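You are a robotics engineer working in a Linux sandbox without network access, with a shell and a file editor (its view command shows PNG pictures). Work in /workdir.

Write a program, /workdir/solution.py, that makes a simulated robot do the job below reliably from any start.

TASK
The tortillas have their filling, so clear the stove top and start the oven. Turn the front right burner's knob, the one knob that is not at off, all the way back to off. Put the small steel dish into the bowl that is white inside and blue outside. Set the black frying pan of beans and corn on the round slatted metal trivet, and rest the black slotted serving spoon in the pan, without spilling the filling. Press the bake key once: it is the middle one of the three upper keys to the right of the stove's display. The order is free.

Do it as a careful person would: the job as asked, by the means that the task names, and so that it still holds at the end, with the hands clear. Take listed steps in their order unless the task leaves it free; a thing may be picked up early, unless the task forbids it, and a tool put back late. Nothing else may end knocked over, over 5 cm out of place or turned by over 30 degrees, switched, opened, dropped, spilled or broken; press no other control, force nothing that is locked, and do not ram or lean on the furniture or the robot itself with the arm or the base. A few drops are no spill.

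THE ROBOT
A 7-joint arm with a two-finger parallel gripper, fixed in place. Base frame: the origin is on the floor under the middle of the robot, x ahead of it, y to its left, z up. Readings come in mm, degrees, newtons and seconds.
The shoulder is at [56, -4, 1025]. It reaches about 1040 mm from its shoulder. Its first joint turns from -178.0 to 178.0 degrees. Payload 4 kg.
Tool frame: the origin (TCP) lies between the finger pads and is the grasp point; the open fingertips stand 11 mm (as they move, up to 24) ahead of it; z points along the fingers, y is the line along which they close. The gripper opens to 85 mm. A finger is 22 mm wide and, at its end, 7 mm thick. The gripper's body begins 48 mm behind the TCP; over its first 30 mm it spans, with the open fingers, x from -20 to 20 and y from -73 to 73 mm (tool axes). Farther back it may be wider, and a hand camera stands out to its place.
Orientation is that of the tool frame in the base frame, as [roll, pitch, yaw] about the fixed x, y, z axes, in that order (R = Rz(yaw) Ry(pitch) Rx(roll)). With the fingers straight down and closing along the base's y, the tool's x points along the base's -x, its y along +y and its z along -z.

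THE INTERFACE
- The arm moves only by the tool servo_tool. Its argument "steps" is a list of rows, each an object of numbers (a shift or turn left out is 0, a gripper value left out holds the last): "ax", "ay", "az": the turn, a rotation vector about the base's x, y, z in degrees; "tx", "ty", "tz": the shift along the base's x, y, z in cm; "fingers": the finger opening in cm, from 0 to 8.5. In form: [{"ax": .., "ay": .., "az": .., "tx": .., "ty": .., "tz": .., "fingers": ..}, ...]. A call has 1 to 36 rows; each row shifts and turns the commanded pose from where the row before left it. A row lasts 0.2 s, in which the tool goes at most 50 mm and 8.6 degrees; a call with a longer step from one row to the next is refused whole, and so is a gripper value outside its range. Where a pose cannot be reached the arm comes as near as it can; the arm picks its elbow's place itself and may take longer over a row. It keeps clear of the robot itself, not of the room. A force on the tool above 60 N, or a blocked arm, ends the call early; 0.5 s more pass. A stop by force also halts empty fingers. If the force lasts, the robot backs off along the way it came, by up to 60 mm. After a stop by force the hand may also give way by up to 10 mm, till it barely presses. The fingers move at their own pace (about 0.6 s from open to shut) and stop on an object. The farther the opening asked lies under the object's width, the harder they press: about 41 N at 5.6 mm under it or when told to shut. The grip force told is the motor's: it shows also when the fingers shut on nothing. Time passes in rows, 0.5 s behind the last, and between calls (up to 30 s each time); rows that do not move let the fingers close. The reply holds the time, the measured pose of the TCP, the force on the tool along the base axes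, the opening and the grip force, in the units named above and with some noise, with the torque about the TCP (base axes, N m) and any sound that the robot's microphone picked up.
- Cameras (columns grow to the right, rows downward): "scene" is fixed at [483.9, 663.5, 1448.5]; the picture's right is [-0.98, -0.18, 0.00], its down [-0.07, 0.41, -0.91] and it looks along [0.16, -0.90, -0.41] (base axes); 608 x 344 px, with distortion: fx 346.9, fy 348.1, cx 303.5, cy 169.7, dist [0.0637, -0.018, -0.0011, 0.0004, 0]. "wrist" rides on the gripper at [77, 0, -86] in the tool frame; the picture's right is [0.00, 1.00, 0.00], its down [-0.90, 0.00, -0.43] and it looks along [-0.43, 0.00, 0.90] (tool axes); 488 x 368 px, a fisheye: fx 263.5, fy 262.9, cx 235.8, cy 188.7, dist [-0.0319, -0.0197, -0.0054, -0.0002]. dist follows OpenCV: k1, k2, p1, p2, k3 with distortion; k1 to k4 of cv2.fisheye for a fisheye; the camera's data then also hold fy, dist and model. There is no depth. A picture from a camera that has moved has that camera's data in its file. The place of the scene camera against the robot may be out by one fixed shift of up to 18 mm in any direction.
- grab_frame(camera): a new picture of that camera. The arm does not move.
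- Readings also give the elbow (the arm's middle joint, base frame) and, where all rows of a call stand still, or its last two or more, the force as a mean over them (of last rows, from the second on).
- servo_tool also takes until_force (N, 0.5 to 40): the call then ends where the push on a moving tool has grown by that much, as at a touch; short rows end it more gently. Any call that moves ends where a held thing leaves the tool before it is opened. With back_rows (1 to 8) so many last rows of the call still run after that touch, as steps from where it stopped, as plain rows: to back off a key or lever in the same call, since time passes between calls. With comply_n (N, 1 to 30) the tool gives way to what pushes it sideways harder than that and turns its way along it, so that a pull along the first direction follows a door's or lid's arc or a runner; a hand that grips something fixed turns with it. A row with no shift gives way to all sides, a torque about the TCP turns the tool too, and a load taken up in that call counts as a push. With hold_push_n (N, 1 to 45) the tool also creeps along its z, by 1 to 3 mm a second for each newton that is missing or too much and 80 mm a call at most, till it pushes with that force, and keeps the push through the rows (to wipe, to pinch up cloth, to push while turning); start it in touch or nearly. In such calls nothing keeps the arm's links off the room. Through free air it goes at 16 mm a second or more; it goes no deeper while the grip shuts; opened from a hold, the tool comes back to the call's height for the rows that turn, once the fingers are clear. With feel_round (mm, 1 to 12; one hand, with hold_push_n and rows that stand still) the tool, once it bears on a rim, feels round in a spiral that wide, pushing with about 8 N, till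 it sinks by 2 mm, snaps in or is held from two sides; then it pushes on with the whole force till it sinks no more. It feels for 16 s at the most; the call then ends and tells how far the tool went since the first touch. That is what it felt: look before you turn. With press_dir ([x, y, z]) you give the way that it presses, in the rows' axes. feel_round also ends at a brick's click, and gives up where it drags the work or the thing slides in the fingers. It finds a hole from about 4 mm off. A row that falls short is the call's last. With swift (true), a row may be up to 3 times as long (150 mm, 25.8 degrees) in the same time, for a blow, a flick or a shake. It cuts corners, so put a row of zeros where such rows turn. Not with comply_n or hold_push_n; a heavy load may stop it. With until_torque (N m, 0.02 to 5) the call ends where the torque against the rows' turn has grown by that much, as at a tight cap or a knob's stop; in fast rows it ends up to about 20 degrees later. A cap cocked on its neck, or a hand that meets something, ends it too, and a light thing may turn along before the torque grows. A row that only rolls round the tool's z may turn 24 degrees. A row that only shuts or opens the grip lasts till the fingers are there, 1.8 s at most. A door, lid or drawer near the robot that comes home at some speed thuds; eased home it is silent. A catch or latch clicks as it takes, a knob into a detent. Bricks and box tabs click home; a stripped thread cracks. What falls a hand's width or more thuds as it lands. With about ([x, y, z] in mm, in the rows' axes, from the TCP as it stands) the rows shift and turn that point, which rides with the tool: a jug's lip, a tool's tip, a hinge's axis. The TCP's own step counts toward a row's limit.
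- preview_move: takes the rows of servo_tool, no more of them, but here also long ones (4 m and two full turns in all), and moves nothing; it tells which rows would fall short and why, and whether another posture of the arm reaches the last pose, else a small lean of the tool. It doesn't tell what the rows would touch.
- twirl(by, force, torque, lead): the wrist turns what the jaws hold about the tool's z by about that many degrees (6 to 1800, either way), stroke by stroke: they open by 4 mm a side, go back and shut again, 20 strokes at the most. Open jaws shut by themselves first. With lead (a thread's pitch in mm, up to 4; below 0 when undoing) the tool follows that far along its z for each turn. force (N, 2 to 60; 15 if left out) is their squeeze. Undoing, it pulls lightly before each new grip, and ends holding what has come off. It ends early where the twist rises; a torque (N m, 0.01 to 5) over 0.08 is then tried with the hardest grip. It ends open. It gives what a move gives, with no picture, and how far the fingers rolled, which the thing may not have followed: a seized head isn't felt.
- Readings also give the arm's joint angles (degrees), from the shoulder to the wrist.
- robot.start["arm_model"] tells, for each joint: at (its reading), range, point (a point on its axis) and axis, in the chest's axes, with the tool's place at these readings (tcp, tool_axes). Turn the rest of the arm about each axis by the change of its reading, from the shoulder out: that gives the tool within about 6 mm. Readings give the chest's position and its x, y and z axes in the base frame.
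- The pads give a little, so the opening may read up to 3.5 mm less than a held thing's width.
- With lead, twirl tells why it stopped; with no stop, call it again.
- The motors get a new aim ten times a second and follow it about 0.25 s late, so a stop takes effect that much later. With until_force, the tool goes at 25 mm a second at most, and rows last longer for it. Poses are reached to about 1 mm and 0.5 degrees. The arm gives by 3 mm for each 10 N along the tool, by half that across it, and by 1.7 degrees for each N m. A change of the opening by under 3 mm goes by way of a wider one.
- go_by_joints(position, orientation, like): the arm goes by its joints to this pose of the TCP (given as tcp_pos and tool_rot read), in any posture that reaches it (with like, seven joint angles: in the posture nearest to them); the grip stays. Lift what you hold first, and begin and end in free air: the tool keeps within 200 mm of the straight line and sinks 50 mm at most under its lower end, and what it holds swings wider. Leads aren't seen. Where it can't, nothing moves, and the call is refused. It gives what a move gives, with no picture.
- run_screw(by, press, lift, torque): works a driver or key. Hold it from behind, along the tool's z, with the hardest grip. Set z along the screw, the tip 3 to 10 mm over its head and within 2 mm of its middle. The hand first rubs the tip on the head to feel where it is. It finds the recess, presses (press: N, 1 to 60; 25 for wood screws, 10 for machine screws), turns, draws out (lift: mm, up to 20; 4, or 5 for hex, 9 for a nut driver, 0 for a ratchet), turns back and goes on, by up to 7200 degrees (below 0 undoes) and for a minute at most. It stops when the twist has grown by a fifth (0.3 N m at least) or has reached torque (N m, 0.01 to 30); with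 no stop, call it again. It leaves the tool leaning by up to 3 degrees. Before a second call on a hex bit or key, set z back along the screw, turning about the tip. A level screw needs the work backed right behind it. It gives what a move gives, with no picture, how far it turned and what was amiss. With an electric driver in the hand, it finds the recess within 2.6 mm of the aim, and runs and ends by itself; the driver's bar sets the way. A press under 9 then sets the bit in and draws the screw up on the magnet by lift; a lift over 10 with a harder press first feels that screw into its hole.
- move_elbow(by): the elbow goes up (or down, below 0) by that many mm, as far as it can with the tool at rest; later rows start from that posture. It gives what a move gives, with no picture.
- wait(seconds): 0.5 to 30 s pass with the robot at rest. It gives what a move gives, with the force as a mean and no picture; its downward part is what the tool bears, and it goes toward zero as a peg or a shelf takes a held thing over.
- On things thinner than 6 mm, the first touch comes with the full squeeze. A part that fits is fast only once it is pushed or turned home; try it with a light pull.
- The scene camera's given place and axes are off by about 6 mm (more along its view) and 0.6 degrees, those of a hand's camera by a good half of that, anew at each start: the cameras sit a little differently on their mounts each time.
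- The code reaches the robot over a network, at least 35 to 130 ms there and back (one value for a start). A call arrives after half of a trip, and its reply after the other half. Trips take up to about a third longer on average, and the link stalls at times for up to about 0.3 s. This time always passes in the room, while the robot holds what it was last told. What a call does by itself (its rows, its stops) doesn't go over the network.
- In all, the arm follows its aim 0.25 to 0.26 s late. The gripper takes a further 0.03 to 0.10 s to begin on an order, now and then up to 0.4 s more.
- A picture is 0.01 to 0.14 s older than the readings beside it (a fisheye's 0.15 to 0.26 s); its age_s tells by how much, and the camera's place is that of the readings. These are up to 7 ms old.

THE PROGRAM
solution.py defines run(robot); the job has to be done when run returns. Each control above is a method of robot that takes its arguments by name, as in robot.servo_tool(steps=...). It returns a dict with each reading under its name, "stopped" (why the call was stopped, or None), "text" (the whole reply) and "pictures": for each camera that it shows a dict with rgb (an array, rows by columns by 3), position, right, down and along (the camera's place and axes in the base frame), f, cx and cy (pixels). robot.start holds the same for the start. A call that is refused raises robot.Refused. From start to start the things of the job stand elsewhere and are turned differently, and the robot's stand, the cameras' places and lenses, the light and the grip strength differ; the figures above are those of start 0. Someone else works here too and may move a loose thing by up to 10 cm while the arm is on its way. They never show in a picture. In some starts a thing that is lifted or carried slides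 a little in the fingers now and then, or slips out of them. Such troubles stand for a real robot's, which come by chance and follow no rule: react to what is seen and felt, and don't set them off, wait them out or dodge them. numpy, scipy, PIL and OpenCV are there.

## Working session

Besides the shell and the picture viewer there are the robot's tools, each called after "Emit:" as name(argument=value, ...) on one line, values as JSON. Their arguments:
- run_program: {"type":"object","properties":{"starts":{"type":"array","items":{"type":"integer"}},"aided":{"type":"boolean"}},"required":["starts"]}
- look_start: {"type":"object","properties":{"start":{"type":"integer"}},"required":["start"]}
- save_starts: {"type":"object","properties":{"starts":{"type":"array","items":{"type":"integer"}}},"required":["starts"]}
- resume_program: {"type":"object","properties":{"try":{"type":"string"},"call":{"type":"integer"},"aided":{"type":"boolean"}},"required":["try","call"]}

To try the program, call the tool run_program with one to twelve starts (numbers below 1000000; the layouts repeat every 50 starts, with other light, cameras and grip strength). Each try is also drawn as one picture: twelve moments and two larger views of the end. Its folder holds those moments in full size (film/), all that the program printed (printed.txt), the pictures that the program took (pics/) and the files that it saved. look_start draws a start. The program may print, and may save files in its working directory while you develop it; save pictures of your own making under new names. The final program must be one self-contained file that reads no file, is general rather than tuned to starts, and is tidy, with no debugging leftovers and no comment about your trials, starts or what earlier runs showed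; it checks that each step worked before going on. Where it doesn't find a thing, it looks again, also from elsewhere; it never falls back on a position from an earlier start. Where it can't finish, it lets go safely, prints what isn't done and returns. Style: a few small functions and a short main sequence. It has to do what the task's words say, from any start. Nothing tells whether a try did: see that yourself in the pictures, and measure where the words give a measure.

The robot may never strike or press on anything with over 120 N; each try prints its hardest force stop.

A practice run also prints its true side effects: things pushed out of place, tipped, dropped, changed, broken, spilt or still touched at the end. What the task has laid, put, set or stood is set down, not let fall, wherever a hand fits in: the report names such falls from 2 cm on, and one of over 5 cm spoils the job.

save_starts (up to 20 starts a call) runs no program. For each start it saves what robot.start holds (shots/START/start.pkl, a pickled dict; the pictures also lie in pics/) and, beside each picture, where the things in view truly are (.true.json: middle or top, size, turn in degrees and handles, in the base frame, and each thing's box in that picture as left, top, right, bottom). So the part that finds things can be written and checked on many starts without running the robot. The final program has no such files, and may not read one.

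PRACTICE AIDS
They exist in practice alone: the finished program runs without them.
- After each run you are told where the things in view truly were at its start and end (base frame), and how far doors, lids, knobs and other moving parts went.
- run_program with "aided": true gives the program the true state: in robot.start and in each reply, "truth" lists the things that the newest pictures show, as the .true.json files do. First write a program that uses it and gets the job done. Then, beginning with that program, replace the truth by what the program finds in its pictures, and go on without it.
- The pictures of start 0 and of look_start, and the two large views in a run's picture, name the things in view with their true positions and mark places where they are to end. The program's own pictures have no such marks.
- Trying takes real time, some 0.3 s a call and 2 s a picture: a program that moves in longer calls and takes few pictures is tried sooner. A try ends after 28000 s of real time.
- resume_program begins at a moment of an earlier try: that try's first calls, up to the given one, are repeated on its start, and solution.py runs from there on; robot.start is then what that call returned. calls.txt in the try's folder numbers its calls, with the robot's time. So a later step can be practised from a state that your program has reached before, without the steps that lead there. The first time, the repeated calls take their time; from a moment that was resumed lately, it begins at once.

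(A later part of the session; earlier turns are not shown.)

```bash
cd /workdir && ls && wc -l src/*.py && cat build.sh exp.sh && cat x11.py
```

```text
R0.pkl
R1.pkl
allplan.py
base.py
bowldata.py
bowlev.py
bowlpics.pkl
build.sh
cal.pkl
data.py
dishev.py
dishev2.py
dishplan.py
ends.py
ev.py
exp.sh
explore1.py
explore2.py
explore3.py
explore4.py
kin.py
legs.py
lg.sh
mast.py
offline.py
panev.py
pics
pix.py
rep.py
runs
s0.txt
s1.txt
seqplan.py
sheet.py
shots
solution.py
solution_final_v1.py
solution_final_v2.py
solution_final_v3.py
spoonplan.py
src
src_ctx2
src_ctx3
src_ctx4
src_ctx5
src_ctx6
src_ctx7
start0
stovedata.py
stoveev.py
stovepics.pkl
t.py
t2.py
tab.py
tab.txt
travelev.py
v.png
viz.py
watchdata.py
watchev.py
watchpics.pkl
watchres.pkl
x1.py
x10.py
x11.py
x2.py
x3.py
x4.py
x5.py
x6.py
x7.py
x8.py
x9.py
xcommon.py
# NOTES (keep updated)
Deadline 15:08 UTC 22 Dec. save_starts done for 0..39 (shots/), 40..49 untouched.
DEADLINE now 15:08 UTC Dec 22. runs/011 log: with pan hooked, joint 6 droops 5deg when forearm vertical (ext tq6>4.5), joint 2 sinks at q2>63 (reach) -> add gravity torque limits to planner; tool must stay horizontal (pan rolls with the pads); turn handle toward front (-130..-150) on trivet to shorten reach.
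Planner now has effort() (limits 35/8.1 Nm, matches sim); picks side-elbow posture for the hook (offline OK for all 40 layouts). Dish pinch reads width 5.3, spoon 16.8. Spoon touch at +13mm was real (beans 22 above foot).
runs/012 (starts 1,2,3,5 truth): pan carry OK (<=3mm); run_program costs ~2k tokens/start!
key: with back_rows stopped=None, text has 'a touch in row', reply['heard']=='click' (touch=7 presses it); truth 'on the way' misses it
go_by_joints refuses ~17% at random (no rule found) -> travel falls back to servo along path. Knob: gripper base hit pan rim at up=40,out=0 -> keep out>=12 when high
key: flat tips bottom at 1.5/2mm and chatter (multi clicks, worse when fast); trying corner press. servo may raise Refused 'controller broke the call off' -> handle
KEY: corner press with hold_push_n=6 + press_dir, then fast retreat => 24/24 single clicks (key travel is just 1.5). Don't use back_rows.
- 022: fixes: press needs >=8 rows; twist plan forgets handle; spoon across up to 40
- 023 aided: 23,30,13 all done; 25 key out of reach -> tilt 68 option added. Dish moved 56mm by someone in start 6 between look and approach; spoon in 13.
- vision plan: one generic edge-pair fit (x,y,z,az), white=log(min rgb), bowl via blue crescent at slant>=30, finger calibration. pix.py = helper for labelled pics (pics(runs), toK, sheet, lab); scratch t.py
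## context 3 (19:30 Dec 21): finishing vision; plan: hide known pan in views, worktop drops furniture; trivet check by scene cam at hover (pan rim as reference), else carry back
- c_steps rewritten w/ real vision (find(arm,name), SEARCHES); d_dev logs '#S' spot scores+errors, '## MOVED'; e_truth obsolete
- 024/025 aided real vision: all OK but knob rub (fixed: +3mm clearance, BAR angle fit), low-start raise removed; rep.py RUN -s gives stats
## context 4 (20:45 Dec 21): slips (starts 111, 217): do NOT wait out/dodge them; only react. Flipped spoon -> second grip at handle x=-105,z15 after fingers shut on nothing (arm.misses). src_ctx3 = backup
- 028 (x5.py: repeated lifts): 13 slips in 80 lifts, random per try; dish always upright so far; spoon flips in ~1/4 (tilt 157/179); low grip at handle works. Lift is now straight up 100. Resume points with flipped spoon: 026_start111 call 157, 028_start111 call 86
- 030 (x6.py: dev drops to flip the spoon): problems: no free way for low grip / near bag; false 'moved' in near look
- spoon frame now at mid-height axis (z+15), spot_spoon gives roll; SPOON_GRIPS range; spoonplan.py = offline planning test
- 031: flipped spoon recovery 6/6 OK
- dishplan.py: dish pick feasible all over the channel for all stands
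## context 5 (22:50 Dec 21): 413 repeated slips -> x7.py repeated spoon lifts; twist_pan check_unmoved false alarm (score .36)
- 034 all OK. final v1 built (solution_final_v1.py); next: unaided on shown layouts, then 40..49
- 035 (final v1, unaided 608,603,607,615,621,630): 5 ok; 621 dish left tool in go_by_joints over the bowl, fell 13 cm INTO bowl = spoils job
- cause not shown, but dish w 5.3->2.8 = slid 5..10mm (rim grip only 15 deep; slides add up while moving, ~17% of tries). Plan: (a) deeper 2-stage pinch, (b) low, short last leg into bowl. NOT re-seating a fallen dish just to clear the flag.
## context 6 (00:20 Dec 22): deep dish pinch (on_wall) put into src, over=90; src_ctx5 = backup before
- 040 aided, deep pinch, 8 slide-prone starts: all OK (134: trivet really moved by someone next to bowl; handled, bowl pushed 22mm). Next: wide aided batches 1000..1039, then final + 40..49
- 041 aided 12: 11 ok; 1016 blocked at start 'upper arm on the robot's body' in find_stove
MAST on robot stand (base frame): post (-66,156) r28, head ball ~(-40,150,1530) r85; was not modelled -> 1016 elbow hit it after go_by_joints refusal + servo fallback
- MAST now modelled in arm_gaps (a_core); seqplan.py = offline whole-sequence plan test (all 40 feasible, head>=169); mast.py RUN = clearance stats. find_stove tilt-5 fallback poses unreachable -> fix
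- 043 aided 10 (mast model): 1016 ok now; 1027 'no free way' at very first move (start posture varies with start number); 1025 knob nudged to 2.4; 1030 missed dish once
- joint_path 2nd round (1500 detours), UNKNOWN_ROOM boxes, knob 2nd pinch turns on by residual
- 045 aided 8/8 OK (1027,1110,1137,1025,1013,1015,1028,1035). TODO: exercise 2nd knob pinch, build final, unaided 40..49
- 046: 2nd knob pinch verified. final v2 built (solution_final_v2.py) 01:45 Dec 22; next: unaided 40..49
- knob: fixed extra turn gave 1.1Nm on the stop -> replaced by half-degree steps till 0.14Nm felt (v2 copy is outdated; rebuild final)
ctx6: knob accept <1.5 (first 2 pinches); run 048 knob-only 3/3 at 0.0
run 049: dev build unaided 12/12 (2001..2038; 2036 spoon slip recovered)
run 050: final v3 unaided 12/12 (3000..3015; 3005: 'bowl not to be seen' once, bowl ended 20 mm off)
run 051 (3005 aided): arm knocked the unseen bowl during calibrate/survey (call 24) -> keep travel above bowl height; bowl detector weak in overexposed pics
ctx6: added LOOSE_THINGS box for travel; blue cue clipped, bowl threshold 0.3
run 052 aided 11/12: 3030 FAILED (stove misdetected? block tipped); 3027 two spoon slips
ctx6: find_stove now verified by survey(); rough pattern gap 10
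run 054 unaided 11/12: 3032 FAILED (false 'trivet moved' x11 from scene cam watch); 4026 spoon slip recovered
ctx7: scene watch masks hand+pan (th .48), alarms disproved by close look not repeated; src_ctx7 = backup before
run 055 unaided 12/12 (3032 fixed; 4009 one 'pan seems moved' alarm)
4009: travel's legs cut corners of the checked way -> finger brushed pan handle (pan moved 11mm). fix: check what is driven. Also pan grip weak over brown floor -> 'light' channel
  464 src/a_core.py
  318 src/b_vision.py
  617 src/c_steps.py
   68 src/d_dev.py
   36 src/e_truth.py
   41 src/old_stub.py
 1544 total
#!/bin/bash
# build.sh final | dev | truth
cd /workdir/src
case $1 in
final) cat a_core.py b_vision.py c_steps.py > ../solution.py;;
dev) cat a_core.py b_vision.py c_steps.py d_dev.py > ../solution.py;;
truth) cat a_core.py b_vision.py c_steps.py d_dev.py e_truth.py > ../solution.py;;
esac
python3 -c "compile(open('/workdir/solution.py').read(),'s','exec')"
#!/bin/bash
cd /workdir/src; cat a_core.py b_vision.py c_steps.py d_dev.py $2 ../$1 > ../solution.py
python3 -c "compile(open('/workdir/solution.py').read(),'s','exec')"
# experiment: the bowl is not where it was seen on the first try
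_ways0=ways_into_bowl; _FAKED=[]
def ways_into_bowl(arm,bowl,in_hand):
    if not _FAKED:
        r=np.random.default_rng(int(abs(arm.robot.start['tcp_pos'][0]*977))); d=r.uniform(30,100)*heading(r.uniform(0,360))
        _FAKED.append(d); print('fake',d.round()); bowl=shift(d)@bowl; note(arm,'bowl',bowl)
    return _ways0(arm,bowl,in_hand)
_put0=put
def put(arm,over,rest,opening,slack,early=20):
    if early==20: arm.picture()
    return _put0(arm,over,rest,opening,slack,early)
def _run0(robot):
    arm=Arm(robot)
    print([attempt(arm,s) for s in(find_stove,calibrate_camera,survey_kitchen,dish_into_bowl)])
```

```bash
cd /workdir && cat src/a_core.py
```

```text
"""Clear the stove top and start the oven.

Lengths are in mm and angles in degrees; poses are 4 x 4 matrices. Once the stove is found, all
places are in the kitchen frame: its origin is on the floor under the front right knob, x points
into the stove, y to the left and z up.
"""
import itertools

import cv2
import numpy as np
from scipy.ndimage import map_coordinates
from scipy.spatial import cKDTree
from scipy.spatial.transform import Rotation

X, Y, Z = np.eye(3)
CAMERA = np.array([77.0, 0.0, -86.0])       # the wrist camera in the tool frame
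CAMERA_TILT = 25.5
JOINT_TORQUES = np.array([35, 35, 35, 35, 8.1, 8.1, 8.1])      # N m that each joint can hold
COUNTER_Z, STOVE_Z, GRATE_Z = 915.0, 912.0, 946.0
NOTHING = np.zeros((0, 4))

# The mast on the robot's own stand and the head on top of it, as balls (x, y, z, radius) in the base frame.
MAST = np.array([[-66, 156, z, 35] for z in range(1000, 1500, 60)] + [[-40, 150, 1530, 100]], float)

# What stands in the kitchen, as boxes: x from, x to, y from, y to, z from, z to.
FURNITURE = np.array([
    [-122, 700, -2500, -120, 0, COUNTER_Z],
    [12, 700, -112, 625, 0, STOVE_Z],
    [-75, 12, -100, 610, 500, 792],         # oven handle and towel
    [-20, 12, 53, 540, 812, 864],           # the other knobs
    [56, 530, -66, 180, 900, GRATE_Z],
    [10, 515, 300, 620, 940, 975],          # baking sheet
    [56, 530, 330, 575, 900, GRATE_Z],
    [570, 700, -112, 625, 900, 1085],       # back panel
    [588, 700, -112, 625, 1085, 1205],
    [333, 400, -427, -287, 900, 1108],      # bag of cheese
    [400, 700, -545, -335, 900, 1115],      # toaster
    [385, 700, -810, -585, 900, 1345],      # blender
    [480, 700, -295, -150, 900, 1105],      # knife block
    [340, 700, -2500, -130, 1340, 2200],    # wall cupboards
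    [680, 900, -2500, 2000, 0, 2500],       # wall
], float)

# Loose things may stand anywhere on the counter, seen or not: the hand travels above the tallest.
LOOSE_THINGS = FURNITURE[0] + [0, 0, 0, 0, 0, 75]

# Where worktops and wall cupboards may be, in the base frame: kept clear till the stove is found.
UNKNOWN_ROOM = np.array([[100, 2000, -2000, 2000, 0, 1060], [650, 2000, -2000, 2000, 1335, 2500],
                         [500, 2000, -2000, -380, 1335, 2500]], float)


class Trouble(Exception):
    """A step did not work out."""


# ---------------------------------------------------------------- geometry

def unit(v):
    return np.asarray(v, float) / np.linalg.norm(v, axis=-1, keepdims=True)


def heading(azimuth):
    a = np.radians(azimuth)
    return np.stack([np.cos(a), np.sin(a), np.zeros_like(a)], -1)


def azimuth_of(v):
    return np.degrees(np.arctan2(v[1], v[0]))


def shift(offset):
    pose = np.eye(4)
    pose[:3, 3] = offset
    return pose


def turn(axis, angle):
    pose = np.eye(4)
    pose[:3, :3] = Rotation.from_rotvec(unit(axis) * angle, degrees=True).as_matrix()
    return pose


def standing(place, azimuth):
    """The pose of a thing at that place, turned about the vertical."""
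    return shift(place) @ turn(Z, azimuth)


def pointing(place, azimuth, tilt, roll=0.0):
    """A tool pose: fingers down, then swung up by tilt toward azimuth. At roll 0 the camera is on top."""
    return standing(place, azimuth) @ turn(Y, -tilt) @ turn(X, 180) @ turn(Z, roll)


def apply(pose, points):
    return np.asarray(points, float) @ np.swapaxes(pose[..., :3, :3], -1, -2) + pose[..., None, :3, 3].reshape(
        pose.shape[:-2] + (1,) * (pose.ndim > 2) + (3,))


def difference(a, b):
    """The shift and the rotation vector that lead from pose a to pose b."""
    spin = Rotation.from_matrix(b[..., :3, :3] @ np.swapaxes(a[..., :3, :3], -1, -2))
    return b[..., :3, 3] - a[..., :3, 3], spin.as_rotvec(degrees=True)


def between(a, b, step, angle):
    """Evenly spaced poses after a, up to b. Both may be stacks of poses."""
    offset, spin = difference(a, b)
    count = int(np.ceil(max(np.linalg.norm(offset, axis=-1).max() / step,
                            np.linalg.norm(spin, axis=-1).max() / angle, 1e-3)))
    poses = []
    for part in np.arange(1, count + 1) / count:
        pose = a.copy()
        pose[..., :3, :3] = Rotation.from_rotvec(spin * part, degrees=True).as_matrix() @ a[..., :3, :3]
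        pose[..., :3, 3] += offset * part
        poses.append(pose)
    return poses


def ring(radius, z, count=48):
    return heading(np.arange(count) * 360 / count) * radius + z * Z


def shell(profile, spacing=6.0):
    """Points on a round vessel, from its (radius, height) profile."""
    rings = [ring(r, z, int(2 * np.pi * r / spacing) + 1)
             for a, b in zip(profile, profile[1:])
             for r, z in np.linspace(a, b, int(np.hypot(*np.subtract(a, b)) / spacing) + 2)]
    return np.vstack(rings)


def surfaces(balls):
    """Points on each of the balls (x, y, z, radius)."""
    directions = unit([d for d in itertools.product((-1, 0, 1), repeat=3) if any(d)])
    return balls[:, None, :3] + balls[:, None, 3:] * directions


def box_gaps(points, box):
    """How far points are outside a box; negative within it."""
    out = np.maximum(box[0::2] - points, points - box[1::2])
    return np.linalg.norm(np.maximum(out, 0), axis=-1) + np.minimum(out.max(-1), 0)


def tip_reach(opening):
    """How far the fingertips stand ahead of the TCP."""
    return np.sqrt(57.5 ** 2 - (opening / 2 - 5.7) ** 2) - 33


def hand_balls(opening):
    """Balls (x, y, z, radius) in the tool frame that fill out the hand."""
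    half, tip = opening / 2, tip_reach(opening)
    side = [[7, half + 4, tip - 4, 4], [-7, half + 4, tip - 4, 4], [6, half + 5, tip - 17, 6],
            [-6, half + 5, tip - 17, 6], [0, half + 8, tip - 32, 12], [0, half + 21, tip - 50, 12],
            [0, half / 2 + 43, tip - 68, 11], [0, 60, -70, 12], [9, half / 2 + 9, -45, 11],
            [-9, half / 2 + 9, -45, 11], [0, 6, -92, 42], [55, 25, -165, 25]]
    middle = [[0, 0, -118, 40], [0, 0, -165, 46], [0, 0, -215, 46], [0, 0, -265, 46],
              [80, 0, -94, 25], [55, 0, -125, 20], [-20, 0, -82, 22]]
    return np.vstack([side, np.multiply(side, [1, -1, 1, 1]), middle])


def finger_balls(opening):
    """Those that show in the wrist camera's pictures, with a margin."""
    balls = hand_balls(opening)
    return np.vstack([balls[(balls[:, 0] < 20) & (balls[:, 2] > -100)], [0, 0, -70, 28]]) + [0, 0, 0, 5]


# ---------------------------------------------------------------- the arm

class Arm:
    """The robot, with a model of its joints and of what is around it."""

    def __init__(self, robot):
        self.robot, self.reading = robot, robot.start
        self.to_base = np.eye(4)
        self.boxes = UNKNOWN_ROOM
        self.things = {}                                                # name: points on its surface
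        self.held = NOTHING                                             # balls that ride with the tool
        self.way_out = []                                               # poses that lead back to free air
        self.taken_from = None                                          # the poses over and at a held thing's old place
        self.seen = {}                                                  # name: pose when last seen
        self.missed_at = []                                             # where things lay that a pinch has missed
        self.alarms = []                                                # where things lay that seemed to be moved
        self.spoon_in_pan = None                                        # the spoon's pose in the pan's frame
        self.key_touched = False
        self.camera_error = np.zeros(3)
        self.aim = self.pose
        model = robot.start["arm_model"]
        chest = shift(robot.start["chest position"])
        chest[:3, :3] = np.transpose(robot.start["chest axes"])
        self.rest_angles, self.limits = np.array(model["at"]), np.array(model["range"])
        self.pivots = apply(chest, model["point"])
        self.axes = unit(np.array(model["axis"]) @ chest[:3, :3].T)
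        self.rest_pose = shift(model["tcp"])
        self.rest_pose[:3, :3] = Rotation.from_matrix(np.transpose(model["tool_axes"])).as_matrix()
        self.rest_pose = chest @ self.rest_pose

    def work_in(self, kitchen):
        """From now on use the frame whose pose in the present frame is given."""
        self.to_base = self.to_base @ kitchen
        self.aim = np.linalg.inv(kitchen) @ self.aim
        self.boxes, self.seen = FURNITURE, {}

    @property
    def pose(self):
        pose = shift(self.reading["tcp_pos"])
        pose[:3, :3] = Rotation.from_euler("xyz", self.reading["tool_rot"], degrees=True).as_matrix()
        return np.linalg.inv(self.to_base) @ pose

    @property
    def angles(self):
        return np.array(self.reading["joint angles"], float)

    @property
    def opening(self):
        return self.reading["gripper_width"]

    @property
    def shoulder(self):
        return apply(np.linalg.inv(self.to_base), self.pivots[1])

    def forget(self, *names):
        for name in names:
            self.things.pop(name, None)

    def bearing(self, place):
        return azimuth_of(np.asarray(place) - self.shoulder)

    # -------- kinematics and planning

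    def forward(self, angles):
        """Tool poses, joint places and joint axes for a stack of postures."""
        chain = np.tile(np.linalg.inv(self.to_base), (len(angles), 1, 1))
        places, axes = [], []
        for pivot, axis, change in zip(self.pivots, self.axes, (angles - self.rest_angles).T):
            places.append(chain[:, :3, :3] @ pivot + chain[:, :3, 3])
            axes.append(chain[:, :3, :3] @ axis)
            chain[:, :3, :3] = chain[:, :3, :3] @ Rotation.from_rotvec(np.outer(change, axis), degrees=True).as_matrix()
            chain[:, :3, 3] = places[-1] - chain[:, :3, :3] @ pivot
        return chain @ self.rest_pose, np.stack(places, 1), np.stack(axes, 1)

    def inverse(self, goals, angles, rounds):
        """Postures near the given ones that reach the goals, and by how much they miss them."""
        for _ in range(rounds):
            poses, places, axes = self.forward(angles)
            offset, spin = difference(poses, goals)
            error = np.hstack([offset / 300, np.radians(spin)])
            jacobian = np.concatenate([np.cross(axes, poses[:, None, :3, 3] - places) / 300, axes], 2)
            square = jacobian.transpose(0, 2, 1) @ jacobian + 5e-4 * np.eye(6)
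            change = np.degrees(jacobian @ np.linalg.solve(square, error[..., None]))[..., 0]
            change /= np.maximum(1, np.abs(change).max(1, keepdims=True) / 25)
            angles = np.clip(angles + change, self.limits[:, 0] + 1, self.limits[:, 1] - 1)
        return angles, 300 * np.linalg.norm(error, axis=1)

    def gaps(self, centres, radii):
        """How far balls are from the furniture and from the loose things."""
        gap = np.full(centres.shape[:-1], 60.0) + radii
        for box in self.boxes:
            gap = np.minimum(gap, box_gaps(centres, box))
        if self.things:
            tree = cKDTree(np.vstack(list(self.things.values())))
            gap = np.minimum(gap, tree.query(centres, distance_upper_bound=90)[0])
        return gap - radii

    def hand_gaps(self, poses, balls, travelling=False):
        centres, radii = apply(poses, balls[:, :3]), balls[:, 3]
        gaps = self.gaps(centres, radii)
        return np.minimum(gaps, box_gaps(centres, LOOSE_THINGS) - radii) if travelling else gaps

    def arm_gaps(self, angles, balls):
        """The gaps of the forearm to the room, of the hand to the robot's own column and of the arm to the mast."""
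        poses, places, _ = self.forward(angles)
        upper_arm, forearm = (np.linspace(places[:, joint], places[:, joint + 2], 5, axis=1) for joint in (1, 3))
        links = apply(self.to_base, np.concatenate([upper_arm, forearm], 1))
        mast = np.linalg.norm(links[:, :, None] - MAST[:, :3], axis=-1) - MAST[:, 3] - 70
        spots = np.concatenate([apply(poses, balls[:, :3]), forearm[:, -1:]], 1) - self.shoulder
        spots[..., 2] = np.maximum(spots[..., 2] - 30, 0)
        own = np.linalg.norm(spots, axis=-1) - np.append(balls[:, 3], 46) - 65
        return np.c_[self.gaps(forearm, 60.0), own.min(1), mast.min((1, 2))]

    def effort(self, angles, burden):
        """The largest share of a joint's strength that holds the arm and a burden (x, y, z on the tool, N)."""
        poses, places, axes = self.forward(angles)
        weights = [(places[:, [1, 3]].mean(1), 23, 3), (places[:, [3, 5]].mean(1), 16, 5),
                   (apply(poses, [-155 * Z])[:, 0], 23, 7), (apply(poses, [burden[:3]])[:, 0], burden[3], 7)]
        torques = sum((np.cross(centre[:, None] - places, weight * Z) * axes).sum(2) * (np.arange(7) < joints)
                      for centre, weight, joints in weights)
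        return (np.abs(torques) / 1000 / JOINT_TORQUES).max(1)

    @staticmethod
    def crowding(gaps):
        """A cost that rises steeply as gaps close."""
        return np.exp(-np.maximum(gaps, -60) / 6).sum(-1)

    def plan(self, paths, opening, costs=0.0, held=NOTHING, burdens=None, touching=0):
        """Choose among paths (lists of poses) the one that the arm follows best.

        held are balls that ride with the tool, burdens what it bears at each pose of a path.
        The last so many stations as touching tells need only be within reach, not in free air.
        Returns the path's number and the posture in which to begin it.
        """
        balls = np.vstack([hand_balls(opening), held])
        legs = np.swapaxes(paths, 0, 1)
        burdens = np.zeros((len(legs), 4)) if burdens is None else burdens
        stations = [(legs[0], burdens[0])]
        for a, b, burden in zip(legs, legs[1:], burdens[1:]):
            stations += [(poses, burden) for poses in between(a, b, 35, 10)]
        gaps = np.min([self.hand_gaps(poses, balls, travelling=number == 0)
                       for number, (poses, _) in enumerate(stations[:len(stations) - touching])], 0)
        costs = costs + 10 * self.crowding(gaps)
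        order = [i for i in np.argsort(costs) if gaps[i].min() > -2]
        best = (np.inf, None, None)
        for first in range(0, len(order), 30):
            if costs[order[first]] + 30 > best[0]:
                break
            seeds = self.seeds(legs[0][order[first]], bool(np.any(burdens)))
            found = self.best_posture(order[first:first + 30], seeds, stations, costs, balls)
            best = min(best, found, key=lambda choice: choice[0])
        if best[1] is None:
            raise Trouble("the arm finds no free way there")
        return best[1], best[2]

    def seeds(self, pose, laden):
        """Postures to search from. For a load, the elbow may lie out to the side, which spares the wrist."""
        ahead = azimuth_of(apply(self.to_base, pose[:3, 3]) - self.pivots[0])
        arms = [(0, 30, 0, 80), (-35, 30, -35, 80), (35, 30, 35, 80)] + [(-70, 70, -80, 120), (70, 70, 80, 120)] * laden
        return [self.angles] + [[ahead + a1, a2, a3, a4, a5, a6, a7] for a1, a2, a3, a4 in arms
                                for a5, a6 in ((0, 60), (0, -50), (-70, 60), (70, 60)) for a7 in (-110, 0, 110)]

    def best_posture(self, numbers, seeds, stations, costs, balls):
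        """Follow the numbered paths from several postures; gives the best cost, number and posture."""
        number = np.repeat(numbers, len(seeds))
        start, miss = self.inverse(stations[0][0][number], np.tile(seeds, (len(numbers), 1)), 25)
        number, start = number[miss < 2], start[miss < 2]
        angles, strain = start, np.zeros(len(start))
        for poses, burden in stations:
            if not len(number):
                break
            reached, miss = self.inverse(poses[number], angles, 5)
            gaps, effort = self.arm_gaps(reached, balls), self.effort(reached, burden)
            room = np.minimum(reached - self.limits[:, 0], self.limits[:, 1] - reached)
            jump = np.abs(reached - angles).max(1)
            strain = np.maximum(strain, 10 * self.crowding(gaps) + 60 * np.exp(-room / 8).sum(1)
                                + 600 * np.maximum(effort - 0.9, 0) + np.maximum(jump - 15, 0)
                                + np.maximum(-10 - reached[:, 1], 0) + 0.2 * np.abs(reached[:, 2])
                                + 8 * (reached[:, 5] < 10))
            good = (miss < 2) & (gaps.min(1) > 0) & (effort < 0.99)
            number, start, angles, strain = number[good], start[good], reached[good], strain[good]
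        if not len(number):
            return np.inf, None, None
        total = costs[number] + strain + 0.05 * np.abs(start - self.angles).max(1)
        return total.min(), number[total.argmin()], start[total.argmin()]

    def travel_gaps(self, angles, balls):
        """The gaps of the hand and of the arm for a stack of postures in free air."""
        hand = self.hand_gaps(self.forward(angles)[0], balls, travelling=True)
        return np.hstack([hand, self.arm_gaps(angles, balls)])

    def joint_path(self, goal, balls):
        """Postures from the present one to the goal, with a detour where the straight way is tight."""
        start, arc = self.angles, np.linspace(0, np.pi, 33)[:, None, None]
        for count, spread in ((120, 1.0), (1500, 1.5)):
            detours = np.random.default_rng(0).normal(0, spread, (count, 7)) * [15, 20, 15, 20, 20, 30, 15]
            detours[0] = 0
            ways = np.clip(start + (1 - np.cos(arc)) / 2 * (goal - start) + np.sin(arc) * detours, *self.limits.T)
            gaps = np.array([self.travel_gaps(angles, balls) for angles in ways[:-1]])
            places = [self.forward(angles)[0][:, :3, 3] for angles in ways[::2]]
            length = np.linalg.norm(np.diff(places, axis=0), axis=2).sum(0)
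            best = np.argmin(self.crowding(gaps[1:] - 25).sum(0) + 0.03 * np.linalg.norm(detours, axis=1)
                             + 0.01 * length)
            if np.all(gaps[:, best] >= np.minimum(gaps[0, best] - 3, 0)):
                return ways[:, best]
        raise Trouble("the arm finds no free way there")

    def cuts_corner(self, way, balls):
        """Whether the straight leg between the ends of a way comes nearer to things than the way itself."""
        steps = np.linalg.norm(np.diff(way, axis=0, prepend=way[:1]), axis=1)
        leg = way[0] + np.outer(steps.cumsum() / (steps.sum() + 1e-9), way[-1] - way[0])
        return np.any(self.travel_gaps(leg, balls).min(1) < np.minimum(self.travel_gaps(way, balls).min(1) - 4, 25))

    # -------- moving

    def travel(self, pose, posture):
        """Go through free air to a pose, in a few straight legs, arriving in the given posture."""
        balls = np.vstack([hand_balls(self.opening), self.held])
        way = self.joint_path(posture, balls)
        poses, last = [*self.forward(way[:-1])[0], pose], 0
        for number, angles in enumerate(way):
            behind, ahead = np.abs(angles - way[last]).max(), np.abs(angles - posture).max()
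            if number == len(way) - 1 or (behind > 28 and ahead > 10) or self.cuts_corner(way[last:number + 2], balls):
                try:
                    self.go_by_joints(poses[number], angles)
                except self.robot.Refused:
                    self.move(*poses[last + 1:number + 1])
                last = number

    def go_by_joints(self, pose, posture):
        goal = self.to_base @ pose
        self.reading = self.robot.go_by_joints(
            position=goal[:3, 3].tolist(), like=posture.tolist(),
            orientation=Rotation.from_matrix(goal[:3, :3]).as_euler("xyz", degrees=True).tolist())
        self.aim = self.pose if self.reading["stopped"] else pose
        if self.reading["stopped"]:
            raise Trouble(f"a move was stopped: {self.reading['stopped']}")

    def begin(self, paths, opening, costs=0.0):
        """Choose one of the paths, go to its first pose and return its number."""
        number, posture = self.plan(paths, opening, costs, self.held)
        self.travel(paths[number][0], posture)
        return number

    def servo(self, **orders):
        try:
            self.reading = self.robot.servo_tool(**orders)
        except self.robot.Refused as refusal:
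            self.load()
            self.aim = self.pose
            raise Trouble(f"a move was refused: {refusal}") from None

    def move(self, *goals, step=30.0, angle=6.0, touch=None):
        """Go in straight lines through the goals. With touch (N), stop at one and return True."""
        rows, last = [], self.aim
        for goal in goals:
            for pose in between(last, goal, step, angle):
                offset, spin = difference(self.to_base @ last, self.to_base @ pose)
                rows.append(dict(zip(("tx", "ty", "tz", "ax", "ay", "az"), np.append(offset / 10, spin).tolist())))
                last = pose
        for first in range(0, len(rows), 36):
            self.servo(steps=rows[first:first + 36], **({"until_force": touch} if touch else {}))
            stopped = self.reading["stopped"]
            if stopped or "out of reach" in self.reading["text"]:
                self.aim = self.pose
                if touch and stopped and "as much as was asked" in stopped:
                    return True
                raise Trouble(f"a move was stopped: {stopped or 'out of reach'}")
        self.aim = last
        return False

    def press(self, direction, force):
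        """Creep forward till the tool pushes with that force. Returns the sounds heard."""
        self.servo(steps=[{"tx": 0}] * 9, hold_push_n=force, press_dir=(self.to_base[:3, :3] @ direction).tolist())
        self.aim = self.pose
        return self.reading.get("heard", "")

    def grip(self, opening):
        self.servo(steps=[{"fingers": opening / 10}])

    def load(self):
        """The mean force and moment on the resting tool."""
        self.reading = self.robot.wait(seconds=0.6)
        spin = self.to_base[:3, :3]
        return np.array(self.reading["force"]) @ spin, np.array(self.reading["moment"]) @ spin

    # -------- looking

    def picture(self):
        """What the wrist camera sees past the fingers and what they hold."""
        view = self.view("wrist")
        view.position += self.pose[:3, :3] @ self.camera_error
        for points in surfaces(np.vstack([finger_balls(self.opening), self.held])):
            view.hide(apply(self.pose, points))
        return view

    def view(self, camera, frame=np.eye(4)):
        return View(self.robot.grab_frame(camera=camera)["pictures"][camera], np.linalg.inv(self.to_base @ frame))
```

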